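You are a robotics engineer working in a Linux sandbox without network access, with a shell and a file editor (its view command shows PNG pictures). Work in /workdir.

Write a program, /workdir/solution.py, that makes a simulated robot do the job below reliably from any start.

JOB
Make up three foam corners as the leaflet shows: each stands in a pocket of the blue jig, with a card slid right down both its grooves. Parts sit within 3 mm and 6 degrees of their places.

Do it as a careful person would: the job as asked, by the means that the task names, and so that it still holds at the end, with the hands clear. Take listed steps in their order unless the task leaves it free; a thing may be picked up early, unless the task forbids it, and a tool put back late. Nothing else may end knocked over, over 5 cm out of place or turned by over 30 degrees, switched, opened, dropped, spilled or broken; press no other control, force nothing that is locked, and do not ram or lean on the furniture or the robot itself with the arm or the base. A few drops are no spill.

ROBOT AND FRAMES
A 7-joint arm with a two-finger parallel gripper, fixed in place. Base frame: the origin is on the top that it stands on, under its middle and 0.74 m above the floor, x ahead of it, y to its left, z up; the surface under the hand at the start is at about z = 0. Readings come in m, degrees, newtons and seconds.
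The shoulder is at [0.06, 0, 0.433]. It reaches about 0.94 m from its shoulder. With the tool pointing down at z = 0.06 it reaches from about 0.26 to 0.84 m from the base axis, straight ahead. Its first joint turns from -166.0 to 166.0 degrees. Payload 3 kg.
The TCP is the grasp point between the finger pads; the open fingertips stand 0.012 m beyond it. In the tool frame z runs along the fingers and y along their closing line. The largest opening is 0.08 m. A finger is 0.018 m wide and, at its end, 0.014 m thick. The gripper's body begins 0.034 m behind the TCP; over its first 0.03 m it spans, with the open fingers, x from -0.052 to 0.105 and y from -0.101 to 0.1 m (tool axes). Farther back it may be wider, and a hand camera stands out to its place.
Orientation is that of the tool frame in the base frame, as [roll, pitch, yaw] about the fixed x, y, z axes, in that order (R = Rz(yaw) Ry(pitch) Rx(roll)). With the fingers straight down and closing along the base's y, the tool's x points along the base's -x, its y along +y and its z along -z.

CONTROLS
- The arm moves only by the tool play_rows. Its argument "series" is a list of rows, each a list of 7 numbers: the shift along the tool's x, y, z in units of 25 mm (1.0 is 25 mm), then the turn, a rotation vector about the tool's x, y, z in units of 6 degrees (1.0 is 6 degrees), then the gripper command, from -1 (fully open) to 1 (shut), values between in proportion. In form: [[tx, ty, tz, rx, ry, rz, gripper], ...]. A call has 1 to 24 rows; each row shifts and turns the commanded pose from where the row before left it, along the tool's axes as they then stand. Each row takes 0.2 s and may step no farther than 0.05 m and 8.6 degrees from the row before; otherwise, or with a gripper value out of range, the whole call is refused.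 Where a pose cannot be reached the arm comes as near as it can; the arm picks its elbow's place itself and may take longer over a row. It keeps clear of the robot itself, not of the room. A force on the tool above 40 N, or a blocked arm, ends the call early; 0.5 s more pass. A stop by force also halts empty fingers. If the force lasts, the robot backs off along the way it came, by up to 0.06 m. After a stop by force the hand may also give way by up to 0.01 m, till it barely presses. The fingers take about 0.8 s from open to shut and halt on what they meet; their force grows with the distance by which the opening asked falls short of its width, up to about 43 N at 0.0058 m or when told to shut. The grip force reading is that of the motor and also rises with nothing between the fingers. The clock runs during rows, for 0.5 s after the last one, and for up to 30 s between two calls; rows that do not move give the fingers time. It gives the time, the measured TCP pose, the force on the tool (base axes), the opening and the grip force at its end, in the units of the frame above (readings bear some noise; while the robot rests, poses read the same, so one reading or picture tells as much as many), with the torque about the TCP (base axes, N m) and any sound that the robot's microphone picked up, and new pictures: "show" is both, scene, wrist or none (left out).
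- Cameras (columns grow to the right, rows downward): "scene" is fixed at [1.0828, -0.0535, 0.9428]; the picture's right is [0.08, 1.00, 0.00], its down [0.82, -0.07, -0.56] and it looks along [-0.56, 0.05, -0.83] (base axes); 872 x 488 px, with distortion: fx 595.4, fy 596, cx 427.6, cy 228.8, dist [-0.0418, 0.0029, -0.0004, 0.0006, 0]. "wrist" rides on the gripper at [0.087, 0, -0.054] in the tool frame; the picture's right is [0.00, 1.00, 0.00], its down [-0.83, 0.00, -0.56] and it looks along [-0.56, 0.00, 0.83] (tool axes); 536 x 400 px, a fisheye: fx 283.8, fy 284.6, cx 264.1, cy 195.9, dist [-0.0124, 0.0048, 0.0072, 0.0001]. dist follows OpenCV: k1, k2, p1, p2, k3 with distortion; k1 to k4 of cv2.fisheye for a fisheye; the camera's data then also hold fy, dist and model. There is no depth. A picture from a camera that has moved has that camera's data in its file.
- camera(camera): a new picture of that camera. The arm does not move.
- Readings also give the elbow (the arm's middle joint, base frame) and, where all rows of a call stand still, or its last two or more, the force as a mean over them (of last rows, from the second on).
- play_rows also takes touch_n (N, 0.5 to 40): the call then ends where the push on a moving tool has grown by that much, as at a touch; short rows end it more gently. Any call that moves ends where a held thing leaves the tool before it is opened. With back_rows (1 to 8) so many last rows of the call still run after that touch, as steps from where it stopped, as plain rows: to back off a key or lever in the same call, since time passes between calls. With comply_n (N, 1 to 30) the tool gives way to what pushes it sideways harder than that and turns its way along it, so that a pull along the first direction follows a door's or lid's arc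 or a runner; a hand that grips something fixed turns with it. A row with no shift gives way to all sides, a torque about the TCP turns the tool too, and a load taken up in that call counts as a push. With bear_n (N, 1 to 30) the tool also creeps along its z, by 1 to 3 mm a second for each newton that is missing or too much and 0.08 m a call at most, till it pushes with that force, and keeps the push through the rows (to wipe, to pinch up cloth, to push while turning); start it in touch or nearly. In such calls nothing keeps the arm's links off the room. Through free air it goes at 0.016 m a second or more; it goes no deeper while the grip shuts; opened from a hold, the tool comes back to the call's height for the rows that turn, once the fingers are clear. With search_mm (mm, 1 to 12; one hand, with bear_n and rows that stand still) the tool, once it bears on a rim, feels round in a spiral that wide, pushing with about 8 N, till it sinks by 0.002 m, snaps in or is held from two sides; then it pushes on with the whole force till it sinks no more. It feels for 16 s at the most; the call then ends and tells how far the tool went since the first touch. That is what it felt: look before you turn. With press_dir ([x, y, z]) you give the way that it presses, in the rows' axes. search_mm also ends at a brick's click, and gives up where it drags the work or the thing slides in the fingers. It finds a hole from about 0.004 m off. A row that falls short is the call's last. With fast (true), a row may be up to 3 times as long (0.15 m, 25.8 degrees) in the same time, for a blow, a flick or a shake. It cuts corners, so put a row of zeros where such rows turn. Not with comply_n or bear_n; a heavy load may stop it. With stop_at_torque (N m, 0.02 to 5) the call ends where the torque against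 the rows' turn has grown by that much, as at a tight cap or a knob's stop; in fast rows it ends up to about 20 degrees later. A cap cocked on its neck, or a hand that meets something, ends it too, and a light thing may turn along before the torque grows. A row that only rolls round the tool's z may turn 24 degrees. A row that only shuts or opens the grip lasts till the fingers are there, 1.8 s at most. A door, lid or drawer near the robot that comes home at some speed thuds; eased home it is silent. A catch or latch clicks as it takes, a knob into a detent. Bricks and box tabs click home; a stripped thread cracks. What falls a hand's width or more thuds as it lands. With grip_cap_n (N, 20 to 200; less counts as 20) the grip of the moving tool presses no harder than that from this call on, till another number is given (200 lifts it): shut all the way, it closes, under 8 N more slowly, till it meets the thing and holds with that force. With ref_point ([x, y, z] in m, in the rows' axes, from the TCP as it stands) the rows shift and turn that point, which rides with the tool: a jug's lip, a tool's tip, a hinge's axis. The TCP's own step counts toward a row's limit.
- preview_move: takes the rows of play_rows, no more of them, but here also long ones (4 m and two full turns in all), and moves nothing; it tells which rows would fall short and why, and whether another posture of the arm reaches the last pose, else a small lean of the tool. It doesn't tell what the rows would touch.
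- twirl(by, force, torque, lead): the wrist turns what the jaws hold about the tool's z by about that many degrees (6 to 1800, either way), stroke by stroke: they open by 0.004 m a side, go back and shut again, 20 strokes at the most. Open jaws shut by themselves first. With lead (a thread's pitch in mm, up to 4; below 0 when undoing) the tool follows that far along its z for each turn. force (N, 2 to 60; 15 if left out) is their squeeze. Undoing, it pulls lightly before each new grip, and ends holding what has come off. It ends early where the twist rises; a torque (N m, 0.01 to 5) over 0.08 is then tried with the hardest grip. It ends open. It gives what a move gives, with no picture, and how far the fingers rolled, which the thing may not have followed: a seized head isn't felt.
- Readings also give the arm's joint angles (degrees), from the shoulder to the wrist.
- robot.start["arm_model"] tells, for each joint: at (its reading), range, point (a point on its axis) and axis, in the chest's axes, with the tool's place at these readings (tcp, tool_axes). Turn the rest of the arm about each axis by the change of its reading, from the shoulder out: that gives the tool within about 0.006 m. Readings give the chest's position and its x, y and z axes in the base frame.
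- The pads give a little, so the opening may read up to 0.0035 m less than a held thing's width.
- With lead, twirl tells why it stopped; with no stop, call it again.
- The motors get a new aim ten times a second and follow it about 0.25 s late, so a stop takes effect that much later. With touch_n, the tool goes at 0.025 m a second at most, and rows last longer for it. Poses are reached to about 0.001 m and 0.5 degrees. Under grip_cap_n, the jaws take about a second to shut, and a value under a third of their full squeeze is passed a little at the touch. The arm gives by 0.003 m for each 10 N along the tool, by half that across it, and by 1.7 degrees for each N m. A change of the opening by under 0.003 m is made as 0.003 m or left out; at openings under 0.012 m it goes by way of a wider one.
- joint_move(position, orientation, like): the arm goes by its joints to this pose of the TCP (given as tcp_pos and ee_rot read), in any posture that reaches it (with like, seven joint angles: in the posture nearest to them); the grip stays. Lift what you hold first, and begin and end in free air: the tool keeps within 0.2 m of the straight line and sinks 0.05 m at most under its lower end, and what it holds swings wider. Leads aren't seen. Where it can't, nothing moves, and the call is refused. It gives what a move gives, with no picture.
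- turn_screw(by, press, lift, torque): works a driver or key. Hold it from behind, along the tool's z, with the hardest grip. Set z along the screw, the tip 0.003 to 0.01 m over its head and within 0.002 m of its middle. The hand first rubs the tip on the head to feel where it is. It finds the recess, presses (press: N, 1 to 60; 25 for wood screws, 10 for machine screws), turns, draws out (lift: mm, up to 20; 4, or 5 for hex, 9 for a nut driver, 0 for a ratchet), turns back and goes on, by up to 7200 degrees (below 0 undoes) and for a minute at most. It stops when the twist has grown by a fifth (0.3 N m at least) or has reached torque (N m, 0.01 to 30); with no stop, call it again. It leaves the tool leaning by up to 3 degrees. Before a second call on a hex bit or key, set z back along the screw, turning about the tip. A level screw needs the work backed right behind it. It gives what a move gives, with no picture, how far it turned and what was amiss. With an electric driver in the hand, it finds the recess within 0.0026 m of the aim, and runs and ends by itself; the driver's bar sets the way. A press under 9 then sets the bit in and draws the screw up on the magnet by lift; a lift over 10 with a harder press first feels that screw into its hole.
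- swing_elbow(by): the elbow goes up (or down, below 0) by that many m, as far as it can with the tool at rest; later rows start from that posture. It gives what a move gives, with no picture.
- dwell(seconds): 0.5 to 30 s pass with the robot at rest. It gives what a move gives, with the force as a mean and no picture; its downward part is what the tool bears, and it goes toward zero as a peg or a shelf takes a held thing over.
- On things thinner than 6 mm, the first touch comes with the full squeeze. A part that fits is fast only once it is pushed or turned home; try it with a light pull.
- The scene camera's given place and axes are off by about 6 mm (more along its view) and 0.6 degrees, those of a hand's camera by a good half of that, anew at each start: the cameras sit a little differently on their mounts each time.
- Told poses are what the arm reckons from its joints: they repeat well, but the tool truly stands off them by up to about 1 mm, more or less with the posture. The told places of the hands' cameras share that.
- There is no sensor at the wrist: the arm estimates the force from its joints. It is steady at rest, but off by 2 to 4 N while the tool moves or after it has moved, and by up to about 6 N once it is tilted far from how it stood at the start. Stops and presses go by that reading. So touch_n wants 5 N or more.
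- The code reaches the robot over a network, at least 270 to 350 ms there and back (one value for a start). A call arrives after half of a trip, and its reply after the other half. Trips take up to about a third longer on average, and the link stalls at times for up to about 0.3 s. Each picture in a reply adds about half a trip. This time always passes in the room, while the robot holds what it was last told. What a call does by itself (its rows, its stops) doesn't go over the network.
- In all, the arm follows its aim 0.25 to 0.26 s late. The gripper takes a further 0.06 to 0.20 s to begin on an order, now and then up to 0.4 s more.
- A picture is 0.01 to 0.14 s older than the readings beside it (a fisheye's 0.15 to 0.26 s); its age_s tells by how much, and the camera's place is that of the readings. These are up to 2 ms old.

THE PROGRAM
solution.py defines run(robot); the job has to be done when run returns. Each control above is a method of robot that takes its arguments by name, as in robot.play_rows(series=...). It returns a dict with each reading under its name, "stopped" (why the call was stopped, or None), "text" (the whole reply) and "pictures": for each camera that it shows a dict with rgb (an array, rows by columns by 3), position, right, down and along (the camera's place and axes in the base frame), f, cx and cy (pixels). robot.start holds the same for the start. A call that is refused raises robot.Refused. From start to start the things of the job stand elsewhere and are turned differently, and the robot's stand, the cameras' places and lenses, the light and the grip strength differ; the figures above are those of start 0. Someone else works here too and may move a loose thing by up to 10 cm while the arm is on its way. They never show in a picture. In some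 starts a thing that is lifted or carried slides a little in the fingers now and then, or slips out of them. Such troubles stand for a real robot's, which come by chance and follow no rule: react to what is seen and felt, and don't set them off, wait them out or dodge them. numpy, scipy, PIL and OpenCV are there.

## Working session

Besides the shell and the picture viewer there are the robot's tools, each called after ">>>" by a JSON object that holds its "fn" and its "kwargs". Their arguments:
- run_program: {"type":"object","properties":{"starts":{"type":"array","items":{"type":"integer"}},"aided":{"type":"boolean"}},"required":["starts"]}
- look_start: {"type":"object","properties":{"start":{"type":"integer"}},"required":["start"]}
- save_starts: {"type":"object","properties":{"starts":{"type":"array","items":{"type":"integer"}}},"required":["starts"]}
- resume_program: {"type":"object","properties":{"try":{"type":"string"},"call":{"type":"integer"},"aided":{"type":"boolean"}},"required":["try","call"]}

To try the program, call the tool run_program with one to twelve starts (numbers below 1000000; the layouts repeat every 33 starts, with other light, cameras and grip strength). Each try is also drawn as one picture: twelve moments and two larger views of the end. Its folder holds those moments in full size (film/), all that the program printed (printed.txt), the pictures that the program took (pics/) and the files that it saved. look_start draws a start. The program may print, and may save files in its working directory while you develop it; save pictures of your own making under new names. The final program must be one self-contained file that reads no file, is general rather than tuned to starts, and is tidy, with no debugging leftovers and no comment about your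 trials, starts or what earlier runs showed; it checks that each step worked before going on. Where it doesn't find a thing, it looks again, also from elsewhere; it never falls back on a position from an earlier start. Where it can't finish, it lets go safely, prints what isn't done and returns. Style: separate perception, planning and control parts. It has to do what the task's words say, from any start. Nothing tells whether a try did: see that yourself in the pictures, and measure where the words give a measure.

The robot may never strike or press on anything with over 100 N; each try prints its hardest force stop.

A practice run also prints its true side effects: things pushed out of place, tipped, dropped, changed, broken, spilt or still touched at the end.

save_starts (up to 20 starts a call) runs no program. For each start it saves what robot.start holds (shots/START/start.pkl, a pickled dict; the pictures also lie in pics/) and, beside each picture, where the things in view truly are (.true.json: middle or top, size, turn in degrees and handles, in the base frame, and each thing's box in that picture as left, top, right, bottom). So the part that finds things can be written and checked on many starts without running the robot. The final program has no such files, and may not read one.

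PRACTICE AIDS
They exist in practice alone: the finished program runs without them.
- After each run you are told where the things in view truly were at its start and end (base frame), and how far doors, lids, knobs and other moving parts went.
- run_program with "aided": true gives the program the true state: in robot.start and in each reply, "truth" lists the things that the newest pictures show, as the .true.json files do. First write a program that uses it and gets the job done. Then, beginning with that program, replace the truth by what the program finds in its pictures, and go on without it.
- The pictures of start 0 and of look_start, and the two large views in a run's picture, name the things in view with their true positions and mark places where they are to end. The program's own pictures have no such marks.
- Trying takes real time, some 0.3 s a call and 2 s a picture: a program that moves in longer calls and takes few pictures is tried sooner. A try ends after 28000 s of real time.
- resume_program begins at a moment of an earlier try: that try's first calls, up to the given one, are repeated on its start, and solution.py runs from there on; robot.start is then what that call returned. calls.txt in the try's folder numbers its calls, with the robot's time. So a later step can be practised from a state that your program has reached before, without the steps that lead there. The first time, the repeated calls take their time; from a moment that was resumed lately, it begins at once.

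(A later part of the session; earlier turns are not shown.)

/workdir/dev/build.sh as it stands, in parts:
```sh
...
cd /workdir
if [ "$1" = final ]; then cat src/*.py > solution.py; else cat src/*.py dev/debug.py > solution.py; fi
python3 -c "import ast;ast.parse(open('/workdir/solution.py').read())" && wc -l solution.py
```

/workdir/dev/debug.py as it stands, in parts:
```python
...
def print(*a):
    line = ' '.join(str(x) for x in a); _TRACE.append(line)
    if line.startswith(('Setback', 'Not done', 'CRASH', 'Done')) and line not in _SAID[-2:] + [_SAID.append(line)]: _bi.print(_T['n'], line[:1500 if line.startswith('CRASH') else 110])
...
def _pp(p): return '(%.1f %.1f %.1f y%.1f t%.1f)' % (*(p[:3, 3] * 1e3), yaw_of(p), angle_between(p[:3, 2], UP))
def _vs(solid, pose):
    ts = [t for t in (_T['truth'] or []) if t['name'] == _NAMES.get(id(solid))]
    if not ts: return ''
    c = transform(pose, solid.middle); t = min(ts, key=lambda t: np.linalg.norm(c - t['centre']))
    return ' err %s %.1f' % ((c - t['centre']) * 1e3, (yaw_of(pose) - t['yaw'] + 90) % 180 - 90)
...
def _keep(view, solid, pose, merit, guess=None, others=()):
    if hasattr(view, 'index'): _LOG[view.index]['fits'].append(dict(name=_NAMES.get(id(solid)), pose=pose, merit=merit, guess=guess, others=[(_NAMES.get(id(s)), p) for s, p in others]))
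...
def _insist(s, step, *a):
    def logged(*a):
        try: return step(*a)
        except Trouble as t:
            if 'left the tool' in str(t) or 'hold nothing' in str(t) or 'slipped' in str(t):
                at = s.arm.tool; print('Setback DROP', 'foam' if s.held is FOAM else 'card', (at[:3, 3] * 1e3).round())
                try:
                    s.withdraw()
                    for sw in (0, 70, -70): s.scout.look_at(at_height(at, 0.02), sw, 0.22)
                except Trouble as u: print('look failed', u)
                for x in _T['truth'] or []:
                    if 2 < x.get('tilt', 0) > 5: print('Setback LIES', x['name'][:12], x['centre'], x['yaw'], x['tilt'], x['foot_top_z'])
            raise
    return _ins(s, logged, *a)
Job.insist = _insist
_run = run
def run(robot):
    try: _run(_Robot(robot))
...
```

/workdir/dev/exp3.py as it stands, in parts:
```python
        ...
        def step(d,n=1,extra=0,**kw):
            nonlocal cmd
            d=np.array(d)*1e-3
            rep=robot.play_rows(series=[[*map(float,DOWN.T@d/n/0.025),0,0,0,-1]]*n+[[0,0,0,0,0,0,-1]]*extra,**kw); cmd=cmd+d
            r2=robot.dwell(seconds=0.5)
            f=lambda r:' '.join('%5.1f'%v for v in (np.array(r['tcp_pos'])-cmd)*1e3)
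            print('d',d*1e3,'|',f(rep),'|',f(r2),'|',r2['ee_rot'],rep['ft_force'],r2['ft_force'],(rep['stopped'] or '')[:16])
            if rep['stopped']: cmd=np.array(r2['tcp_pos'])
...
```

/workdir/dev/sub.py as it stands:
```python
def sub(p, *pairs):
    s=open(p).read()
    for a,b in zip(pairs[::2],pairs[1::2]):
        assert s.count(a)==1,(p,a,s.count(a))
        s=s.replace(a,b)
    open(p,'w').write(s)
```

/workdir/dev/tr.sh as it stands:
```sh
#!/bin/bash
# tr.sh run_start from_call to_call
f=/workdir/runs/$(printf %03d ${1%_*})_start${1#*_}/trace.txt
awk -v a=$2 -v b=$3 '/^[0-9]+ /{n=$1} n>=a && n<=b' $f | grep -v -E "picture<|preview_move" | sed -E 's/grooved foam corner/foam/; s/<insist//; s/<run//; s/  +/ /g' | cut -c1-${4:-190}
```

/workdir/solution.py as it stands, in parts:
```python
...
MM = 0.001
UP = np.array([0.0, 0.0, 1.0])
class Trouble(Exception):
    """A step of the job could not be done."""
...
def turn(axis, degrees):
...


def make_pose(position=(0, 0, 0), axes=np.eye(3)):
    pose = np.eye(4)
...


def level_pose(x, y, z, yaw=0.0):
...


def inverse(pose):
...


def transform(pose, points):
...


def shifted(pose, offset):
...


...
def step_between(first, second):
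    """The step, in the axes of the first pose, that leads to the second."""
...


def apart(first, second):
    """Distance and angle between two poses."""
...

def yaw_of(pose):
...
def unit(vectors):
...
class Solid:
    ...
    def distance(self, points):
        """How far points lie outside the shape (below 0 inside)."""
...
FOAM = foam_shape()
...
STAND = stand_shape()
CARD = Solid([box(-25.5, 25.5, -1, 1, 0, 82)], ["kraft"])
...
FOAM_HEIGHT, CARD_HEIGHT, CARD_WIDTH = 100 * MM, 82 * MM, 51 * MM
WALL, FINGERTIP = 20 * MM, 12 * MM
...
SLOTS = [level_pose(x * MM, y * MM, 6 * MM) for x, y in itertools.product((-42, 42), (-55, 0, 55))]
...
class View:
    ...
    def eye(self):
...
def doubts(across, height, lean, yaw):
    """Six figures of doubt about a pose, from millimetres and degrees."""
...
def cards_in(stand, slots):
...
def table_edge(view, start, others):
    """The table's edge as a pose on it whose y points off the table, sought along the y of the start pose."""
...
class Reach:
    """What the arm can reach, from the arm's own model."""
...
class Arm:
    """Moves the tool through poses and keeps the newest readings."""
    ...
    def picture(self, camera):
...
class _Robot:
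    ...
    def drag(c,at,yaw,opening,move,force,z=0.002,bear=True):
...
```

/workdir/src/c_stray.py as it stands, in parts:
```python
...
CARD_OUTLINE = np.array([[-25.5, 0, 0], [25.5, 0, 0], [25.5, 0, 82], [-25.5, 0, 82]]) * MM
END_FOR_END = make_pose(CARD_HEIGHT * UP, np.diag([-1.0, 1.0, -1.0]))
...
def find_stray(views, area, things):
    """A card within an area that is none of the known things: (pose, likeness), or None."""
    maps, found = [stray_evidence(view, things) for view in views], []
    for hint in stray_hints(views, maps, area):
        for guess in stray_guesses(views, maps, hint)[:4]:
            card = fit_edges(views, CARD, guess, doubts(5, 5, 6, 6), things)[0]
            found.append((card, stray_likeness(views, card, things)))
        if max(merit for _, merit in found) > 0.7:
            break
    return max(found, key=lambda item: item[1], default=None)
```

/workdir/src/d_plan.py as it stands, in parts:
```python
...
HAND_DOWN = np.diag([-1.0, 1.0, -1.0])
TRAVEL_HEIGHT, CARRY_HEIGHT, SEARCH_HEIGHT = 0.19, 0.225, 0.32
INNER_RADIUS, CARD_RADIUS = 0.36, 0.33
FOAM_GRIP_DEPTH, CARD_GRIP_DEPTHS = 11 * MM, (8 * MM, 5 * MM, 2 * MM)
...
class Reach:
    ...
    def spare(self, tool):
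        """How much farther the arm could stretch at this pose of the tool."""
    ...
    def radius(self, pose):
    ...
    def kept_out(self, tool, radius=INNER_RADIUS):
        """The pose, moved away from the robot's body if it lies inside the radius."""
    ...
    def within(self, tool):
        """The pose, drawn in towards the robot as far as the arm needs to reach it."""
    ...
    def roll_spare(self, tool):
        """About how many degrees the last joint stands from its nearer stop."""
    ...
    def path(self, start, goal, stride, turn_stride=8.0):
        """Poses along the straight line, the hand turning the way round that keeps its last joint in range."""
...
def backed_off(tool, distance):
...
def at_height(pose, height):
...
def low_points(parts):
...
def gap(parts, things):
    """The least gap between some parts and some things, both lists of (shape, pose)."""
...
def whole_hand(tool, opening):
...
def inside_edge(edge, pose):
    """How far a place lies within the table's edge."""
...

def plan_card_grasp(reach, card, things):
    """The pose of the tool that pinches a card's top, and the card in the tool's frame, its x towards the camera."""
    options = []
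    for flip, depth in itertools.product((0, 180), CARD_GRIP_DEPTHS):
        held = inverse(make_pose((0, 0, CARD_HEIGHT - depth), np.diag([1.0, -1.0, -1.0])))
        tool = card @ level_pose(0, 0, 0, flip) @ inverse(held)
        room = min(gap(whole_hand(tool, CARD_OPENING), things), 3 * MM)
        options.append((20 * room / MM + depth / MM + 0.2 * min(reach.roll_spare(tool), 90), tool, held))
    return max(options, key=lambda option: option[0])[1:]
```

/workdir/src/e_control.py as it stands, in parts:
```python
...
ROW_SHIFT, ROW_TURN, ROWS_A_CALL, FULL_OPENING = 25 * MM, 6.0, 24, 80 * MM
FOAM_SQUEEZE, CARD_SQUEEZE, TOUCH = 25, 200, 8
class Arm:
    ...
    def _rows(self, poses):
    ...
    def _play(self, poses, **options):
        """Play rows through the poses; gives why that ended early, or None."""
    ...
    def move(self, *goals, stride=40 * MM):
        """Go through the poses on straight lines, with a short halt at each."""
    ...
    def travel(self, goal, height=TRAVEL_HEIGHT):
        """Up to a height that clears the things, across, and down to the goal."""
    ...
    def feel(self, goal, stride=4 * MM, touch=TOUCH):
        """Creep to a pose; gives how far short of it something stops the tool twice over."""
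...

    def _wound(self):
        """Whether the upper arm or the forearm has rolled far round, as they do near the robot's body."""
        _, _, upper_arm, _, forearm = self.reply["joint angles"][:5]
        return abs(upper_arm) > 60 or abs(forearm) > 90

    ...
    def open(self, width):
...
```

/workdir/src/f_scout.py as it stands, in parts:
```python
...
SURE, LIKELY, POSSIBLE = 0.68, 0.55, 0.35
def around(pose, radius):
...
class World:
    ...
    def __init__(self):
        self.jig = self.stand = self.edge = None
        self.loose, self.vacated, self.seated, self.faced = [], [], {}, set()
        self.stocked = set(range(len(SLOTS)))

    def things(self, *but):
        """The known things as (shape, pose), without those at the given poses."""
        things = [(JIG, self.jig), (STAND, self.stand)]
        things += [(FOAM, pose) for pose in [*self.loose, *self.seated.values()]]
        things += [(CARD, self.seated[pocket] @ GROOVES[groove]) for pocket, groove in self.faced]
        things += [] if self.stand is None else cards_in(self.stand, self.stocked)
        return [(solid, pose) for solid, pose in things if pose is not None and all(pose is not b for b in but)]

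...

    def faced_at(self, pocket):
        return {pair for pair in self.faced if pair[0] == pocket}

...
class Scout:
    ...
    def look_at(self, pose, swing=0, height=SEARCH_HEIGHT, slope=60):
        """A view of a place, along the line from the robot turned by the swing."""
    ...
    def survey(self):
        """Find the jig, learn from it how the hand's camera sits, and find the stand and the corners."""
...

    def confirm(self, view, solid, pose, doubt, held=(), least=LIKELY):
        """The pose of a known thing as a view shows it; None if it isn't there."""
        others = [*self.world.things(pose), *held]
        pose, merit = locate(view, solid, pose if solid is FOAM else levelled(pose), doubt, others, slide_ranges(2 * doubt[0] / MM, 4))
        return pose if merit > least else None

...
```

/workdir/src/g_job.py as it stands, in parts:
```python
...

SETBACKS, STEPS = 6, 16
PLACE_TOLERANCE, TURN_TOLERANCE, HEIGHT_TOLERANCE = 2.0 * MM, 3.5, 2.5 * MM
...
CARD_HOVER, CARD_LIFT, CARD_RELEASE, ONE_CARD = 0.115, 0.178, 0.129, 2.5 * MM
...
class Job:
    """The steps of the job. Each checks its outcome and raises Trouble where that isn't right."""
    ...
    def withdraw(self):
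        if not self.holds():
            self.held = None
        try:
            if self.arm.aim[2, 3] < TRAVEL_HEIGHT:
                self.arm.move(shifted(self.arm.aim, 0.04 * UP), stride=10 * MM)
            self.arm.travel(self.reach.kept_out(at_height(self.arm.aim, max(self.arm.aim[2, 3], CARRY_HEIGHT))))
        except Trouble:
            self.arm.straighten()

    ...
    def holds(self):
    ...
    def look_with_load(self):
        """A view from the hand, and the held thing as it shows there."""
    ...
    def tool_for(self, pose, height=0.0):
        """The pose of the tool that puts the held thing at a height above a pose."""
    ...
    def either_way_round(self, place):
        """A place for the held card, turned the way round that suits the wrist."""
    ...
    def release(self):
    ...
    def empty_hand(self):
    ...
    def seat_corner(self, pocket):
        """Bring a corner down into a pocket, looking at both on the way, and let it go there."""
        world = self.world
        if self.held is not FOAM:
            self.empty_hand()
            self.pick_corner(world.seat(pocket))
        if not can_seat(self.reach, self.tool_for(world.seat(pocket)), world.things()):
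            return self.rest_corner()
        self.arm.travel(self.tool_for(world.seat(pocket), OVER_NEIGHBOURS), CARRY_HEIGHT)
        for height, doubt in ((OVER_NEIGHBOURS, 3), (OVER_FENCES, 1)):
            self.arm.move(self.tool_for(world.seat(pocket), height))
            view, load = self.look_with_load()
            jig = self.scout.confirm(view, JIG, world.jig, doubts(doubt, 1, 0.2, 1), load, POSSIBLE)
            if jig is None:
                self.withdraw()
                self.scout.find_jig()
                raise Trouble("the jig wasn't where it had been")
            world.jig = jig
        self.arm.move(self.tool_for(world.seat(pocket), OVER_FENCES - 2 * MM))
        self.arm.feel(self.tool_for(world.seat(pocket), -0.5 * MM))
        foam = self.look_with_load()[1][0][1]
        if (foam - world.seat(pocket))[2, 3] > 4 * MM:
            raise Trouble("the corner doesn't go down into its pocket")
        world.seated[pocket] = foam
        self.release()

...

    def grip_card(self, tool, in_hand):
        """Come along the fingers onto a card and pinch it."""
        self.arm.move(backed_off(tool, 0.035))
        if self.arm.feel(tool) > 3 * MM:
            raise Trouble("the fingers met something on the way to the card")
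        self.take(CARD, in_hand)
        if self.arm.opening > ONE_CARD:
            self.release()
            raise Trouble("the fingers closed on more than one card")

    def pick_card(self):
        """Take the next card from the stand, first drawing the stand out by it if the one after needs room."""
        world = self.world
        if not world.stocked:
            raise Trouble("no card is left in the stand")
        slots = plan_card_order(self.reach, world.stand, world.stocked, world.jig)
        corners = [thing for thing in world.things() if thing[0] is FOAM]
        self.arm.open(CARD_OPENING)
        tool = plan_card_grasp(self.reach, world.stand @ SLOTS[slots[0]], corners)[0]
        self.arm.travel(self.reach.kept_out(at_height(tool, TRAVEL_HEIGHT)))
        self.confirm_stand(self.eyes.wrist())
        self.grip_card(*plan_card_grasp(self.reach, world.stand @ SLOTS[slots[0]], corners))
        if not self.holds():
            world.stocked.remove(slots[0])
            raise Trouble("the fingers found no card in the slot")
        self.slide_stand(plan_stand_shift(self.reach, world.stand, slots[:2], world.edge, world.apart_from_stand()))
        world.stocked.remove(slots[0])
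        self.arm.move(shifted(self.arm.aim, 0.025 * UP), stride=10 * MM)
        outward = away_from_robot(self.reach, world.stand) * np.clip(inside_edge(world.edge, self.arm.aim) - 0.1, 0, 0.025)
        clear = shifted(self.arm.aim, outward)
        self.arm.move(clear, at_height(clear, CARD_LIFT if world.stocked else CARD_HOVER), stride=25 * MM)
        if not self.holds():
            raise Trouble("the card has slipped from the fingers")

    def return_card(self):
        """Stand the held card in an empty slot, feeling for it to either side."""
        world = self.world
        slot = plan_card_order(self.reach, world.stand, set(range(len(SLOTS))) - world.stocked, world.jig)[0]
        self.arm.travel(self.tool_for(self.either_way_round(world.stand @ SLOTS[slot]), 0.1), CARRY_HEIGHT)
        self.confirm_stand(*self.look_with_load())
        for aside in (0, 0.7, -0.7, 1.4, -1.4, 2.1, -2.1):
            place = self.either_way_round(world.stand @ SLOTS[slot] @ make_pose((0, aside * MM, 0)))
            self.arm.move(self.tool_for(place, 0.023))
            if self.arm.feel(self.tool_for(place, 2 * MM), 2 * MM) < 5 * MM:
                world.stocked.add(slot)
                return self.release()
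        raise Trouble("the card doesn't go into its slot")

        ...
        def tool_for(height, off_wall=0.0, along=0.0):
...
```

```bash
cd /workdir; cat > src/d_stray.py <<'E'


SCOOP_OPENING, SCOOP_ANGLE, OVERHANG = 26 * MM, 60, 20 * MM
HALF_TURN = level_pose(0, 0, 0, 180)
FACE_UP = make_pose((0, -CARD_HEIGHT / 2, MM), turn([1, 0, 0], -90))


def hand_has_room(poses, opening, things, edge, margin=2 * MM):
    """Whether the hand keeps clear of the things and of the table, which ends at its edge, at all these poses."""
    for tool in poses:
        parts = whole_hand(tool, opening)
        beyond, above = transform(inverse(edge), low_points(parts))[:, 1:].T
        if np.maximum(beyond, above).min() < margin or gap(parts, things) < margin:
            return False
    return True


def scoops(reach, card, edge, things):
    """Ways to take a stray card by a free end, which one pad raises till it lies along the fingers.

    Each is the tool's poses from the approach to the pinch, and the card in the tool's frame.
    """
    held = card_in_hand(CARD_GRIP_DEPTHS[0])
    for lying in sorted((card, card @ END_FOR_END), key=lambda pose: -pose[2, 2]):
        lying = lying if lying[2, 1] > 0 else lying @ HALF_TURN
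        slope = np.degrees(np.arctan2(lying[2, 2], lying[2, 1]))
        if slope < -10 or abs(lying[2, 0]) > 0.5:
            continue
        for rise in sorted({min(90 - slope, angle) for angle in (SCOOP_ANGLE, 50, 40, 20)}, reverse=True):
            raised = lying @ make_pose(axes=turn([1, 0, 0], -rise))
            contact = transform(raised, [0, -SCOOP_OPENING / 2, CARD_HEIGHT - FINGERTIP])
            ends = [transform(lying, turn([1, 0, 0], -angle) @ UP * (CARD_HEIGHT + room)) for angle, room
                    in [(0, 5 * MM)] + [(angle, -1.5 * MM) for angle in np.arange(0, rise - 12, 6)]]
            for tool in sorted((raised @ flip @ inverse(held) for flip in (np.eye(4), HALF_TURN)),
                               key=lambda pose: -reach.roll_spare(pose)):
                way = [shifted(tool, end - contact) for end in ends * (len(ends) > 1)] + [tool]
                way.insert(0, backed_off(way[0], 0.03))
                if (all(reach.spare(pose) > 0.01 and reach.roll_spare(pose) > 15 for pose in way)
                        and hand_has_room(way[:2] + way[:1:-3], SCOOP_OPENING, things, edge)):
                    yield way, held


def footing(card):
    """A level pose on the table under a card's middle, with its y along the card."""
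    return level_pose(*transform(card, CARD.middle)[:2], 0, np.degrees(np.arctan2(-card[0, 2], card[1, 2])))


def card_can_slide(card, shift, things):
    count = int(np.linalg.norm(shift) / (6 * MM)) + 1
    points = transform(card, CARD.edge_points) + np.arange(1, count + 1)[:, None, None] / count * shift
    return all(solid.distance(transform(inverse(pose), points.reshape(-1, 3))).min() > -1.5 * MM
               for solid, pose in things)


def plan_press(reach, card, shift, twist, edge, things):
    """Where fingertips can press on a card to drag and twist it: the tool at the start and end, and the opening."""
    place, tall = footing(card), [thing for thing in things if thing[0] in (FOAM, CARD)]
    downhill = -np.sign(card[2, 2]) * (abs(card[2, 2]) > 0.1)
    grips = [(0, 0, 46 * MM)] if twist else itertools.product(
        np.array([22, 10] if downhill else [0, -20, 20]) * MM * (downhill or 1), (90, 60, 120, 30, 150, 0), [8 * MM])
    for (along, yaw, opening), flip in itertools.product(grips, (0, 180)):
        start = place @ make_pose((0, along, FINGERTIP + 3 * MM), turn(UP, yaw + flip) @ HAND_DOWN)
        goal = make_pose(start[:3, 3] + shift, turn(UP, twist) @ start[:3, :3])
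        way = [start, *reach.path(start, goal, 0.02, 15)]
        if (all(reach.radius(pose) > CARD_RADIUS - 0.04 and reach.roll_spare(pose) > 15 for pose in way)
                and inside_edge(edge, goal) > 5 * MM and hand_has_room(way, opening, tall, edge)):
            height = transform(card, CARD.middle + along * UP)[2] + 0.02 * np.tan(np.arccos(abs(card[2, 1])))
            return shifted(start, height * UP), goal, opening
    return None


def plan_drag(reach, card, edge, things):
    """The next drag that brings a lying card towards a place where its end juts over the table's edge."""
    if abs(card[2, 1]) < 0.8:
        return None
    place = footing(card)
    along, askew = transform(inverse(edge), place[:3, 3])[0], (yaw_of(place) - yaw_of(edge) + 90) % 180 - 90
    wanted = askew if abs(askew) < 40 else 20 * np.sign(askew)
    inside = CARD_HEIGHT / 2 * np.cos(np.radians(wanted)) - OVERHANG
    goals = [edge @ level_pose(along + x, -inside, 0, wanted) for x in np.arange(-0.15, 0.16, 0.03)]
    goals = [goal for goal in goals if any(scoops(reach, goal @ FACE_UP, edge, things))]
    stops = [shifted(place, turn(UP, yaw_of(card) + yaw)[:, 0] * length)
             for yaw in range(0, 360, 15) for length in (0.04, 0.07, 0.1, 0.14)]
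    stops = [stop for stop in stops if inside_edge(edge, stop) > 0.025 and gap([(CARD, stop @ FACE_UP)], things) > 4 * MM
             and card_can_slide(card, (stop - place)[:3, 3], things)]
    routes = [(goal, goal) for goal in goals] + list(itertools.product(stops, goals))
    on_table = transform(card, CARD_OUTLINE)[:, 2].max() < 5 * MM
    for stop, goal in sorted(routes, key=lambda r: apart(place, r[0])[0] + 1.2 * apart(*r)[0] + 0.03 * (r[0] is not r[1])):
        shift, direct = (stop - place)[:3, 3], stop is goal
        if card_can_slide(*((card, shift) if direct else (stop @ FACE_UP, (goal - stop)[:3, 3])), things):
            twist = np.clip(2.5 * (wanted - askew), -70, 70) * (direct and on_table)
            press = plan_press(reach, card, shift, twist, edge, things)
            if press is not None:
                return press
    return None


def plan_shove(reach, card, edge, things):
    """A push on a card's side edge that slides it off what it leans on: the tool at the start and at the end."""
    side = unit(max(card[:3, 0], card[:3, 2], key=lambda axis: -abs(axis[2])) * [1, 1, 0])
    points = transform(card, CARD.edge_points)
    for height, sign, aside, yaw in itertools.product((0.01, 0.028, 0.046, 0.06), (1, -1), (0, 5, -5, 10, -10),
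                                                      range(0, 360, 90)):
        way, level = sign * side, points[np.abs(points[:, 2] - height - 4 * MM) < 3 * MM]
        if len(level) and inside_edge(edge, shifted(card, 0.09 * way)) > 0.04:
            touch = level[(level @ way).argmin()] + aside * MM * np.cross(UP, way)
            start = make_pose([*(touch - 0.028 * way)[:2], height + FINGERTIP], np.c_[way, np.cross(UP, way), UP]
                              @ turn(UP, yaw) @ HAND_DOWN)
            poses = [shifted(start, length * way) for length in np.linspace(0, 0.09, 7)]
            if (all(reach.radius(pose) > CARD_RADIUS - 0.04 and reach.roll_spare(pose) > 15 for pose in poses)
                    and card_can_slide(card, 0.07 * way, things) and gap(whole_hand(start, 0), [(CARD, card)]) > 2 * MM
                    and hand_has_room(poses, 0, things, edge)):
                return start, poses[-1]
    return None
E
cat > tmp/e.py <<'E'
exec(open('dev/sub.py').read())
sub('src/d_plan.py','''        held = inverse(make_pose((0, 0, CARD_HEIGHT - depth), np.diag([1.0, -1.0, -1.0])))
''','''        held = card_in_hand(depth)
''','''def plan_card_grasp(reach, card, things):
    """The pose of the tool that pinches a card's top, and the card in the tool's frame, its x towards the camera."""
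''','''def card_in_hand(depth):
    """A card in the tool's frame, its x towards the camera, pinched so far below its top."""
    return inverse(make_pose((0, 0, CARD_HEIGHT - depth), np.diag([1.0, -1.0, -1.0])))


def plan_card_grasp(reach, card, things):
    """The pose of the tool that pinches a card's top, and the card in the tool's frame."""
''')
sub('src/e_control.py','''    def _wound(self):''','''    def drag(self, goal):
        """Press down on what lies under the fingertips and take it along, following it down any step."""
        poses = [self.aim] * 4 + self.reach.path(self.aim, at_height(goal, self.aim[2, 3]), 4 * MM, 3.0)
        for first in range(0, len(poses), ROWS_A_CALL):
            self._play([at_height(pose, self.aim[2, 3]) for pose in poses[first:first + ROWS_A_CALL]], bear_n=TOUCH)
            self.aim = self.tool
            if self.reply["stopped"]:
                raise Trouble(self.reply["stopped"])

    def reaches(self, goal):
        """Whether the arm could travel to a pose."""
        over = self.reach.kept_out(at_height(goal, TRAVEL_HEIGHT))
        rows = self._rows(self.reach.path(self.aim, over, 0.2, 30) + [goal])
        return "would fall short" not in self.robot.preview_move(series=rows)["text"]

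    def _wound(self):''')
sub('src/f_scout.py','self.loose, self.vacated, self.seated, self.faced = [], [], {}, set()','self.loose, self.vacated, self.strays, self.seated, self.faced = [], [], [], {}, set()\n        self.lost_at = []',
'''        things += [] if self.stand is None else cards_in(self.stand, self.stocked)
''','''        things += [(CARD, pose) for pose in self.strays]
        things += [] if self.stand is None else cards_in(self.stand, self.stocked)
''','''    def faced_at(self''','''    def cards_astray(self):
        return len(SLOTS) - len(self.stocked) - len(self.faced)

    def faced_at(self''',
'''    def confirm(self, view''','''    def find_card(self, place):
        """Look round a place, from more and more sides, for a card that has gone astray; None if none shows."""
        world, views = self.world, []
        place = level_pose(*transform(place, CARD.middle)[:2], 0.02)
        for swing in (0, 80, -80, 160, -130, 40):
            views.append(self.look_at(place, swing, TRAVEL_HEIGHT + 0.02))
            if len(views) == 1 and apart(place, world.stand)[0] < 0.2:
                stand = self.confirm(views[0], STAND, world.stand, doubts(4, 0.5, 0.1, 3))
                world.stand = world.stand if stand is None else stand
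            if len(views) >= 3:
                card, merit = find_stray(views, around(place, 0.2), world.things())
                if merit > SURE:
                    break
        if merit < LIKELY:
            return None
        if inside_edge(world.edge, card) < 0.1:
            edges = [table_edge(view, level_pose(*card[:2, 3], 0, yaw_of(world.edge)) @ make_pose((0, -0.1, 0)),
                                [*world.things(), (CARD, card)]) for view in views]
            edges = sorted((edge for edge in edges if edge is not None), key=lambda edge: inside_edge(edge, card))
            world.edge = edges[len(edges) // 2] if edges else world.edge
        return card

    def confirm(self, view''')
sub('src/c_stray.py','return max(found, key=lambda item: item[1], default=None)','return max(found, key=lambda item: item[1], default=(None, 0.0))',
'"""A card within an area that is none of the known things: (pose, likeness), or None."""','"""The pose and the likeness of a card within an area that is none of the known things."""')
sub('src/g_job.py','''        if not self.holds():
            self.held = None
        try:''','''        if not self.holds():
            if self.held is CARD:
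                self.world.lost_at.append(self.arm.tool @ self.in_hand)
            self.held = None
        try:''',
'''    def return_card(self):''','''    def scoop_card(self, way, in_hand):
        """Raise a stray card's free end with one pad, pinch it by its faces and lift it."""
        self.arm.open(SCOOP_OPENING)
        self.arm.travel(way[0])
        if self.arm.feel(way[1]) > 3 * MM:
            raise Trouble("the fingers met something on the way to the stray card")
        self.arm.move(*way[2:], stride=6 * MM)
        self.pinch_card(in_hand)
        if not self.holds():
            self.release()
            raise Trouble("the fingers missed the stray card")

    def retrieve_card(self):
        """Take up a card that has gone astray, first moving it to where the hand can; gives whether that worked."""
        world, arm = self.world, self.arm
        for _ in range(STRAY_MOVES):
            world.strays = []
            card = self.scout.find_card(world.lost_at[-1])
            if card is None:
                return False
            things = world.things()
            world.strays, world.lost_at[-1] = [card], card
            for way, in_hand in scoops(self.reach, card, world.edge, things):
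                if arm.reaches(way[1]):
                    self.scoop_card(way, in_hand)
                    world.strays = []
                    world.lost_at.pop()
                    arm.move(backed_off(arm.aim, 0.025), stride=10 * MM)
                    arm.move(self.reach.within(self.reach.kept_out(at_height(arm.aim, CARD_LIFT))), stride=25 * MM)
                    return True
            if drag := plan_drag(self.reach, card, world.edge, things):
                start, goal, opening = drag
                arm.open(opening)
                arm.travel(shifted(start, 8 * MM * UP))
                arm.feel(shifted(start, -0.025 * UP), 3 * MM)
                arm.drag(goal)
                world.lost_at[-1] = shifted(card, (goal - start)[:3, 3])
            elif shove := plan_shove(self.reach, card, world.edge, things):
                arm.open(0.0)
                arm.travel(at_height(shove[0], CARD_HOVER))
                if arm.feel(shove[0], 5 * MM) < 3 * MM:
                    arm.feel(shove[1], 5 * MM)
            else:
                return False
            arm.move(shifted(arm.aim, 0.02 * UP), stride=10 * MM)
        return False

    def return_card(self):''',
'''            self.empty_hand()
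            self.pick_card()
''','''            self.empty_hand()
            if not (world.cards_astray() and world.lost_at and self.retrieve_card()):
                self.pick_card()
''',
'''    def grip_card(self, tool, in_hand):
        """Come along the fingers onto a card and pinch it."""
        self.arm.move(backed_off(tool, 0.035))
        if self.arm.feel(tool) > 3 * MM:
            raise Trouble("the fingers met something on the way to the card")
        self.take''','''    def pinch_card(self, in_hand):
        self.take''',
'''        self.grip_card(*plan_card_grasp(self.reach, world.stand @ SLOTS[slots[0]], corners))
''','''        tool, in_hand = plan_card_grasp(self.reach, world.stand @ SLOTS[slots[0]], corners)
        self.arm.move(backed_off(tool, 0.035))
        if self.arm.feel(tool) > 3 * MM:
            raise Trouble("the fingers met something on the way to the card")
        self.pinch_card(in_hand)
''','SETBACKS, STEPS = 6, 16','SETBACKS, STEPS, STRAY_MOVES = 6, 16, 8')
s=open('dev/debug.py').read()
a=s.index("                try:\n                    s.withdraw()"); b=s.index("            raise\n    return _ins")
s=s[:a]+s[b:]
s=s.replace("_run = run\n",'''_fs = find_stray
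def find_stray(views, area, things):
    t = _tm.time(); card, merit = _fs(views, area, things)
    odd = [(x['centre'], x['yaw'], x['tilt']) for x in _T['truth'] or [] if 'facing' in x['name'] and x['tilt'] > 5]
    if card is None: print('Done stray None', len(views), odd)
    else:
        for v in views[-3:]: _keep(v, CARD, card, merit)
        print('Done stray v%d %.2f%s' % (len(views), merit, _vs(CARD, card)[:24]), odd)
    return card, merit
def _timed(name):
    old = globals()[name]
    def new(*a):
        t = _tm.time(); out = old(*a); print('   ' + name, out and (_pp(out[0]), _pp(out[1]), out[2:]), '%.1fs' % (_tm.time() - t)); return out
    globals()[name] = new
_timed('plan_drag'); _timed('plan_shove')
_run = run
''')
open('dev/debug.py','w').write(s)
E
python3 tmp/e.py
cat > dev/exp5.py <<'E'

def _run(robot):
    job=Job(robot); arm,world,scout,reach=job.arm,job.world,job.scout,job.reach
    scout.survey(); job.pick_card()
    E=world.edge
    for x,y,yaw in ((0.1,-0.11,0),(0.14,-0.1,80)):
        spot=E@level_pose(x,y,0.0,yaw)
        place=job.either_way_round(spot)
        arm.travel(job.tool_for(place,0.005))
        arm.open(0.04)
        arm.move(shifted(arm.aim,spot[:3,1]*0.035)); job.held=None; world.lost_at.append(place); job.withdraw()
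        print('Done retrieve',job.retrieve_card(),arm.opening)
        arm.travel(job.tool_for(place,0.1)); job.look_with_load()
        print('Done in hand',step_between(job.as_pinched,job.in_hand)[:3]*1e3,_vs(CARD,arm.tool@job.in_hand))
    job.return_card()
E
cat src/*.py dev/debug.py dev/exp5.py > solution.py; ls src
```

```text
a_head.py
b_view.py
c_find.py
c_stray.py
d_plan.py
d_stray.py
e_control.py
f_scout.py
g_job.py
```

>>> {"fn": "run_program", "kwargs": {"starts": [2], "aided": true}}

```text
start 2: the program ran to its end; ended at 105 s after 43 calls; force stops 1, the hardest at 40 N; side effects: none; picture: runs/023_start2/film.png
truly, at the start (base frame, m): corner jig middle [0.421, 0.312, 0.015], turned 93.0 degrees; grooved foam corner middle [0.846, 0.168, 0.056], turned -16.0 degrees; kraft facing card middle [0.167, 0.344, 0.047], turned 180.0 degrees; kraft facing card middle [0.167, 0.285, 0.047], turned 180.0 degrees; grooved foam corner middle [0.655, 0.226, 0.056], turned -91.0 degrees; kraft facing card middle [0.167, 0.234, 0.047], turned 180.0 degrees; kraft facing card middle [0.083, 0.34, 0.047], turned 180.0 degrees; grooved foam corner middle [0.74, 0.416, 0.055], turned -6.0 degrees; kraft facing card middle [0.083, 0.285, 0.047], turned 180.0 degrees; kraft facing card middle [0.083, 0.23, 0.047], turned 180.0 degrees; card stand middle [0.125, 0.287, 0.012], turned 180.0 degrees; corner leaflet middle [0.464, -0.008, 0.133], turned 177.0 degrees
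truly, at the end (base frame, m): corner jig middle [0.421, 0.312, 0.015], turned 93.0 degrees; grooved foam corner middle [0.846, 0.168, 0.056], turned -16.0 degrees; kraft facing card middle [0.226, 0.436, 0.001], turned 180.0 degrees; kraft facing card middle [0.167, 0.285, 0.047], turned 180.0 degrees; grooved foam corner middle [0.655, 0.226, 0.056], turned -91.0 degrees; kraft facing card middle [0.167, 0.234, 0.047], turned 180.0 degrees; kraft facing card middle [0.083, 0.34, 0.047], turned 180.0 degrees; grooved foam corner middle [0.74, 0.416, 0.055], turned -6.0 degrees; kraft facing card middle [0.083, 0.285, 0.047], turned 180.0 degrees; kraft facing card middle [0.083, 0.23, 0.047], turned 180.0 degrees; card stand middle [0.125, 0.287, 0.012], turned 180.0 degrees
37 Done stray v3 0.93 err [-0.   0.7  0.6] 1. [([0.226, 0.436, 0.001], 180.0, 90)]
43 CRASH Traceback (most recent call last):
  File "solution.py", line 2021, in run
    try: _run(_Robot(robot))
         ~~~~^^^^^^^^^^^^^^^
  File "solution.py", line 2035, in _run
    print('Done retrieve',job.retrieve_card(),arm.opening)
                          ~~~~~~~~~~~~~~~~~^^
  File "solution.py", line 1803, in retrieve_card
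    arm.drag(goal)
    ~~~~~~~~^^^^^^
  File "solution.py", line 1260, in drag
    raise Trouble(self.reply["stopped"])
<run_path>.Trouble: stopped in row 6: the force on the tool passed its limit at 40 N (the readings are from after the stop); the commanded pose is now the measured one
```

```bash
cd /workdir; dev/tr.sh 23_2 37 44 250 | head -14; tail -8 runs/023_start2/calls.txt | cut -c1-700
```

```text
 VIEW 10 wrist
Done stray v3 0.93 err [-0. 0.7 0.6] 1. [([0.226, 0.436, 0.001], 180.0, 90)]
 plan_drag ('(226.0 436.7 17.4 y0.0 t180.0)', '(225.9 479.7 15.0 y0.0 t180.0)', (0.008,)) 0.8s
38 93s open<retrieve_card n2 p[164.3 405.5 209.5] r[179.9, -4.0, 167.2] w9.1 F[1.9, 1.2, 0.9] q[ 85 5 -9 153 12 23 77] 
39 98s move<travel<retrieve_card n21 p[225.5 436.5 25.4] r[179.9, -0.3, -90.0] w9.1 F[0.5, 1.2, 0.9] q[ 71 42 -1 134 5 4 -25] 
40 100s feel<retrieve_card n12 p[226.2 436.4 13.9] r[179.9, -0.3, -90.1] w8.8 F[0.3, 1.0, 2.1] q[ 71 44 0 133 5 3 -25] STOP stopped in row 6: the force on the tool changed by as much as was asked; the commanded pose now lies on the row's line, as far
41 101s feel<retrieve_card n1 p[226.3 436.4 16.4] r[179.9, -0.2, -90.1] w9.1 F[0.4, 0.9, 0.4] q[ 71 44 0 133 5 3 -25] 
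42 103s feel<retrieve_card n9 p[226.1 436.2 13.8] r[179.9, -0.3, -90.1] w9.1 F[0.3, -0.1, 1.5] q[ 71 44 0 133 5 3 -25] STOP stopped in row 4: the force on the tool changed by as much as was asked; the commanded pose now lies on the row's line, as far
43 105s drag<retrieve_card n15 p[225.8 437.5 14.1] r[179.9, -0.2, -90.0] w9.1 F[-0.4, 0.1, -0.4] q[ 71 44 0 133 5 3 -25] STOP stopped in row 6: the force on the tool passed its limit at 40 N (the readings are from after the stop); the commanded pose 
CRASH Traceback (most recent call last):
 File "solution.py", line 2021, in run
 try: _run(_Robot(robot))
 ~~~~^^^^^^^^^^^^^^^
 File "solution.py", line 2035, in _run
36 88.6 s play_rows
37 89.7 s play_rows
38 92.8 s play_rows
39 97.9 s play_rows
40 100.0 s play_rows
41 101.0 s play_rows
42 102.6 s play_rows
43 104.7 s play_rows
```

```bash
cd /workdir; cat > dev/exp6.py <<'E'

def _run(robot):
    reach=Reach(robot.start); arm=Arm(robot,reach); arm.asked_opening=0.008
    print('Done', robot.start['text'][:100])
    goal=shifted(arm.aim,[0,0.012,0])
    for k in range(4):
        arm._play([arm.aim],bear_n=8); print('Done still',arm.reply['ft_force'],arm.tool[:3,3]*1e3,arm.reply['stopped'])
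    for k in range(4):
        arm._play([shifted(arm.aim,[0,0.004,0])],bear_n=8); print('Done move',arm.reply['ft_force'],arm.tool[:3,3]*1e3,arm.reply['stopped'])
    arm.move(shifted(arm.aim,0.1*UP)); arm.picture('wrist')
E
cat src/*.py dev/debug.py dev/exp6.py > solution.py; grep -A3 "^42 " runs/023_start2/trace.txt | cut -c1-600
```

```text
42 103s feel<retrieve_card<run n9 p[226.1 436.2  13.8] r[179.9, -0.3, -90.1] w9.1 F[0.3, -0.1, 1.5] q[ 71  44   0 133   5   3 -25] STOP stopped in row 4: the force on the tool changed by as much as was asked; the commanded pose now lies on the row's line, as far along as the tool got 
43 105s drag<retrieve_card<run n15 p[225.8 437.5  14.1] r[179.9, -0.2, -90.0] w9.1 F[-0.4, 0.1, -0.4] q[ 71  44   0 133   5   3 -25] STOP stopped in row 6: the force on the tool passed its limit at 40 N (the readings are from after the stop); the commanded pose is now the measured one stops so far: 1, the hardest at 40 N
CRASH Traceback (most recent call last):
  File "solution.py", line 2021, in run
```

>>> {"fn": "resume_program", "kwargs": {"try": "023_start2", "call": 42, "aided": true}}

```text
start 2: the program ran to its end; ended at 114 s after 10 calls; force stops 0; side effects: none; picture: runs/024_start2/film.png
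truly, at the start (base frame, m): corner jig middle [0.421, 0.312, 0.015], turned 93.0 degrees; grooved foam corner middle [0.846, 0.168, 0.056], turned -16.0 degrees; kraft facing card middle [0.167, 0.344, 0.047], turned 180.0 degrees; kraft facing card middle [0.167, 0.285, 0.047], turned 180.0 degrees; grooved foam corner middle [0.655, 0.226, 0.056], turned -91.0 degrees; kraft facing card middle [0.167, 0.234, 0.047], turned 180.0 degrees; kraft facing card middle [0.083, 0.34, 0.047], turned 180.0 degrees; grooved foam corner middle [0.74, 0.416, 0.055], turned -6.0 degrees; kraft facing card middle [0.083, 0.285, 0.047], turned 180.0 degrees; kraft facing card middle [0.083, 0.23, 0.047], turned 180.0 degrees; card stand middle [0.125, 0.287, 0.012], turned 180.0 degrees; corner leaflet middle [0.464, -0.008, 0.133], turned 177.0 degrees
truly, at the end (base frame, m): corner jig middle [0.421, 0.312, 0.015], turned 93.0 degrees; grooved foam corner middle [0.846, 0.168, 0.056], turned -16.0 degrees; kraft facing card middle [0.226, 0.452, 0.001], turned 180.0 degrees; kraft facing card middle [0.167, 0.285, 0.047], turned 180.0 degrees; grooved foam corner middle [0.655, 0.226, 0.056], turned -91.0 degrees; kraft facing card middle [0.167, 0.234, 0.047], turned 180.0 degrees; kraft facing card middle [0.083, 0.34, 0.047], turned 180.0 degrees; grooved foam corner middle [0.74, 0.416, 0.055], turned -6.0 degrees; kraft facing card middle [0.083, 0.285, 0.047], turned 180.0 degrees; kraft facing card middle [0.083, 0.23, 0.047], turned 180.0 degrees; card stand middle [0.125, 0.287, 0.012], turned 180.0 degrees
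0 Done time: 102.6
tcp_pos: [0.2263, 0.4363, 0.0136]
ee_rot: [179.9, -0.3, -90.1]
ft_force: [0.3, -0.1, 1.5
1 Done still [-0.2, -1.4, 6.1] [226.4 436.4  13.5] None
2 Done still [-0.6, -2.3, 8.9] [226.4 436.5  13.5] None
3 Done still [-0.3, -1.6, 6.6] [226.4 436.5  13.5] None
4 Done still [-0.6, -2.4, 9.1] [226.4 436.5  13.5] None
5 Done move [-0.8, -3.8, 9.1] [226.3 439.9  13.6] None
6 Done move [0.1, -3.9, 9.2] [226.6 443.9  13.6] None
7 Done move [0.7, -3.9, 9.6] [226.7 448.1  13.8] None
8 Done move [0.7, -3.5, 7.0] [226.7 452.6  13.7] None
```

```bash
cd /workdir; cat > dev/exp6.py <<'E'

def _run(robot):
    reach=Reach(robot.start); arm=Arm(robot,reach); arm.asked_opening=0.008
    def go(name,poses,**k):
        arm._play(poses,**k); print('Done',name,arm.reply['ft_force'],arm.tool[:3,3]*1e3,(arm.reply['stopped'] or '')[:50]); arm.aim=arm.tool
    def again():
        arm.move(shifted(arm.aim,0.008*UP)); arm.feel(shifted(arm.aim,-0.025*UP),3*MM)
    def line(d,n): return [shifted(arm.aim,[0,d*k/n,0]) for k in range(1,n+1)]
    go('mixed',[arm.aim]*4+line(0.024,6),bear_n=8); again()
    go('mixed',[arm.aim]*4+line(-0.024,6),bear_n=8); again()
    go('still',[arm.aim]*4,bear_n=8); go('then',line(0.024,6),bear_n=8); again()
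    go('direct',line(-0.024,6),bear_n=8); again()
    go('mixed5',[arm.aim]*4+line(0.024,6),bear_n=5); again()
    go('plain',[shifted(arm.aim,-0.002*UP)]*2+[shifted(p,-0.002*UP) for p in line(-0.024,6)])
    arm.move(shifted(arm.aim,0.1*UP)); arm.picture('wrist')
E
cat src/*.py dev/debug.py dev/exp6.py > solution.py
```

```text
(no output)
```

>>> {"fn": "resume_program", "kwargs": {"try": "023_start2", "call": 42, "aided": true}}

```text
start 2: the program ran to its end; ended at 149 s after 29 calls; force stops 1, the hardest at 40 N; side effects: none; picture: runs/025_start2/film.png
truly, at the start (base frame, m): corner jig middle [0.421, 0.312, 0.015], turned 93.0 degrees; grooved foam corner middle [0.846, 0.168, 0.056], turned -16.0 degrees; kraft facing card middle [0.167, 0.344, 0.047], turned 180.0 degrees; kraft facing card middle [0.167, 0.285, 0.047], turned 180.0 degrees; grooved foam corner middle [0.655, 0.226, 0.056], turned -91.0 degrees; kraft facing card middle [0.167, 0.234, 0.047], turned 180.0 degrees; kraft facing card middle [0.083, 0.34, 0.047], turned 180.0 degrees; grooved foam corner middle [0.74, 0.416, 0.055], turned -6.0 degrees; kraft facing card middle [0.083, 0.285, 0.047], turned 180.0 degrees; kraft facing card middle [0.083, 0.23, 0.047], turned 180.0 degrees; card stand middle [0.125, 0.287, 0.012], turned 180.0 degrees; corner leaflet middle [0.464, -0.008, 0.133], turned 177.0 degrees
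truly, at the end (base frame, m): corner jig middle [0.421, 0.312, 0.015], turned 93.0 degrees; grooved foam corner middle [0.846, 0.168, 0.056], turned -16.0 degrees; kraft facing card middle [0.227, 0.458, 0.001], turned 180.0 degrees; kraft facing card middle [0.167, 0.285, 0.047], turned 180.0 degrees; grooved foam corner middle [0.655, 0.226, 0.056], turned -91.0 degrees; kraft facing card middle [0.167, 0.234, 0.047], turned 180.0 degrees; kraft facing card middle [0.083, 0.34, 0.047], turned 180.0 degrees; grooved foam corner middle [0.74, 0.416, 0.055], turned -6.0 degrees; kraft facing card middle [0.083, 0.285, 0.047], turned 180.0 degrees; kraft facing card middle [0.083, 0.23, 0.047], turned 180.0 degrees; card stand middle [0.125, 0.287, 0.012], turned 180.0 degrees
1 Done mixed [0.5, -4.0, 9.3] [226.7 460.4  13.6] 
6 Done mixed [0.3, 0.8, 1.1] [226.9 460.3  14.3] stopped in row 6: the force on the tool passed its
11 Done still [-1.4, -1.8, 8.4] [226.9 460.7  13.6] 
12 Done then [-0.2, -3.0, 7.0] [227.4 484.6  13.4] 
17 Done direct [0.4, 4.7, 7.9] [227.2 463.5  13.6] 
22 Done mixed5 [0.0, -1.2, 4.5] [227.  485.1  14. ] 
27 Done plain [-0.6, 3.6, 4.2] [226.9 461.5  13.8]
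```

```bash
cd /workdir; cat > dev/exp6.py <<'E'

def _run(robot):
    reach=Reach(robot.start); arm=Arm(robot,reach); arm.asked_opening=0.008
    def go(poses,**k):
        arm._play(poses,**k); arm.aim=arm.tool; return '%.1f'%arm.reply['ft_force'][2]+('STOP' if arm.reply['stopped'] else '')
    def again():
        arm.move(shifted(arm.aim,0.006*UP)); arm._play([shifted(arm.aim,-0.003*k*UP) for k in range(1,5)],touch_n=8)
    def line(d,n,z=0): return [shifted(arm.aim,[0,d*k/n,z]) for k in range(1,n+1)]
    def where():
        at=arm.aim; arm.move(shifted(arm.aim,0.1*UP)); arm.picture('wrist'); arm.move(shifted(at,0.002*UP))
        return [t['centre'] for t in _T['truth'] if 'facing' in t['name'] and t['tilt']>5], at[:3,3]*1e3
    for name,f in (('bear5',lambda d:go(line(d,8),bear_n=5)),('plain',lambda d:go([shifted(arm.aim,-0.0015*UP)]+line(d,8,-0.0015))),('mixed5',lambda d:go([arm.aim]*3+line(d,8),bear_n=5)),('bear8',lambda d:go(line(d,8),bear_n=8))):
        out=[]
        for k in range(10):
            out.append(f(0.032*(-1)**k)); again()
            if k==0: out.append(str(where())); again()
        print('Done',name,out[1]); print('Done',' '.join(out[:1]+out[2:]))
E
cat src/*.py dev/debug.py dev/exp6.py > solution.py
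```

```text
(no output)
```

>>> {"fn": "resume_program", "kwargs": {"try": "023_start2", "call": 42, "aided": true}}

```text
start 2: the program ran to its end; ended at 341 s after 140 calls; force stops 4, the hardest at 40 N; side effects: fc card1 is still touched; picture: runs/026_start2/film.png
truly, at the start (base frame, m): corner jig middle [0.421, 0.312, 0.015], turned 93.0 degrees; grooved foam corner middle [0.846, 0.168, 0.056], turned -16.0 degrees; kraft facing card middle [0.167, 0.344, 0.047], turned 180.0 degrees; kraft facing card middle [0.167, 0.285, 0.047], turned 180.0 degrees; grooved foam corner middle [0.655, 0.226, 0.056], turned -91.0 degrees; kraft facing card middle [0.167, 0.234, 0.047], turned 180.0 degrees; kraft facing card middle [0.083, 0.34, 0.047], turned 180.0 degrees; grooved foam corner middle [0.74, 0.416, 0.055], turned -6.0 degrees; kraft facing card middle [0.083, 0.285, 0.047], turned 180.0 degrees; kraft facing card middle [0.083, 0.23, 0.047], turned 180.0 degrees; card stand middle [0.125, 0.287, 0.012], turned 180.0 degrees; corner leaflet middle [0.464, -0.008, 0.133], turned 177.0 degrees
truly, at the end (base frame, m): corner jig middle [0.421, 0.312, 0.015], turned 93.0 degrees; grooved foam corner middle [0.846, 0.168, 0.056], turned -16.0 degrees; kraft facing card middle [0.237, 0.44, 0.001], turned -179.0 degrees; kraft facing card middle [0.167, 0.285, 0.047], turned 180.0 degrees; grooved foam corner middle [0.655, 0.226, 0.056], turned -91.0 degrees; kraft facing card middle [0.167, 0.234, 0.047], turned 180.0 degrees; kraft facing card middle [0.083, 0.34, 0.047], turned 180.0 degrees; grooved foam corner middle [0.74, 0.416, 0.055], turned -6.0 degrees; kraft facing card middle [0.083, 0.285, 0.047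], turned 180.0 degrees; kraft facing card middle [0.083, 0.23, 0.047], turned 180.0 degrees; card stand middle [0.125, 0.287, 0.012], turned 180.0 degrees
35 Done bear5 ([[0.226, 0.464, 0.001]], array([226.2, 468.5,  13.5]))
35 Done 2.7 5.6 6.1 4.6 2.9 0.7STOP 5.9 4.5 4.0 3.4
70 Done plain ([[0.229, 0.467, 0.001]], array([226.2, 469.4,  13.7]))
70 Done 5.3 5.5 3.3 3.4 6.5 5.3 6.4 1.7 6.5 6.7
105 Done mixed5 ([[0.232, 0.467, 0.001]], array([226.7, 469.7,  13.9]))
105 Done 3.6 3.8 3.3 4.3 4.4 5.2 3.6 -0.2STOP 1.6 3.9
140 Done bear8 ([[0.234, 0.465, 0.001]], array([227.6, 475.8,  13.7]))
140 Done 8.4 9.5 8.1 8.2 8.2 8.7 8.4 8.8 8.3 8.7
```

```bash
cd /workdir; cat > tmp/e.py <<'E'
exec(open('dev/sub.py').read())
sub('src/e_control.py','''        poses = [self.aim] * 4 + self.reach.path(self.aim, at_height(goal, self.aim[2, 3]), 4 * MM, 3.0)
''','''        poses = [self.aim] * 2 + self.reach.path(self.aim, at_height(goal, self.aim[2, 3]), 4 * MM, 3.0)
''','''                raise Trouble(self.reply["stopped"])

    def reaches''','''                break

    def reaches''')
E
python3 tmp/e.py; cat src/*.py dev/debug.py dev/exp5.py > solution.py
```

```text
(no output)
```

>>> {"fn": "run_program", "kwargs": {"starts": [2], "aided": true}}

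```text
start 2: the program ran to its end; ended at 145 s after 59 calls; force stops 0; side effects: none; picture: runs/027_start2/film.png
truly, at the start (base frame, m): corner jig middle [0.421, 0.312, 0.015], turned 93.0 degrees; grooved foam corner middle [0.846, 0.168, 0.056], turned -16.0 degrees; kraft facing card middle [0.167, 0.344, 0.047], turned 180.0 degrees; kraft facing card middle [0.167, 0.285, 0.047], turned 180.0 degrees; grooved foam corner middle [0.655, 0.226, 0.056], turned -91.0 degrees; kraft facing card middle [0.167, 0.234, 0.047], turned 180.0 degrees; kraft facing card middle [0.083, 0.34, 0.047], turned 180.0 degrees; grooved foam corner middle [0.74, 0.416, 0.055], turned -6.0 degrees; kraft facing card middle [0.083, 0.285, 0.047], turned 180.0 degrees; kraft facing card middle [0.083, 0.23, 0.047], turned 180.0 degrees; card stand middle [0.125, 0.287, 0.012], turned 180.0 degrees; corner leaflet middle [0.464, -0.008, 0.133], turned 177.0 degrees
truly, at the end (base frame, m): corner jig middle [0.421, 0.312, 0.015], turned 93.0 degrees; grooved foam corner middle [0.846, 0.168, 0.056], turned -16.0 degrees; kraft facing card middle [0.224, 0.466, 0.001], turned -180.0 degrees; kraft facing card middle [0.167, 0.285, 0.047], turned -180.0 degrees; grooved foam corner middle [0.655, 0.226, 0.056], turned -91.0 degrees; kraft facing card middle [0.167, 0.234, 0.047], turned -180.0 degrees; kraft facing card middle [0.083, 0.34, 0.047], turned -180.0 degrees; grooved foam corner middle [0.74, 0.416, 0.055], turned -6.0 degrees; kraft facing card middle [0.083, 0.285, 0.047], turned -180.0 degrees; kraft facing card middle [0.083, 0.23, 0.047], turned -180.0 degrees; card stand middle [0.125, 0.287, 0.012], turned -180.0 degrees
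35 Done stray v3 0.89 err [0.3 0.2 0.3] 1.9 [([0.224, 0.436, 0.001], 180.0, 90)]
49 Done stray v3 0.89 err [-0.2  0.3 -0.1] -0 [([0.224, 0.473, 0.001], -180.0, 90)]
59 CRASH Traceback (most recent call last):
  File "solution.py", line 2021, in run
    try: _run(_Robot(robot))
         ~~~~^^^^^^^^^^^^^^^
  File "solution.py", line 2035, in _run
    print('Done retrieve',job.retrieve_card(),arm.opening)
                          ~~~~~~~~~~~~~~~~~^^
  File "solution.py", line 1792, in retrieve_card
    self.scoop_card(way, in_hand)
    ~~~~~~~~~~~~~~~^^^^^^^^^^^^^^
  File "solution.py", line 1778, in scoop_card
    raise Trouble("the fingers missed the stray card")
<run_path>.Trouble: the fingers missed the stray card
```

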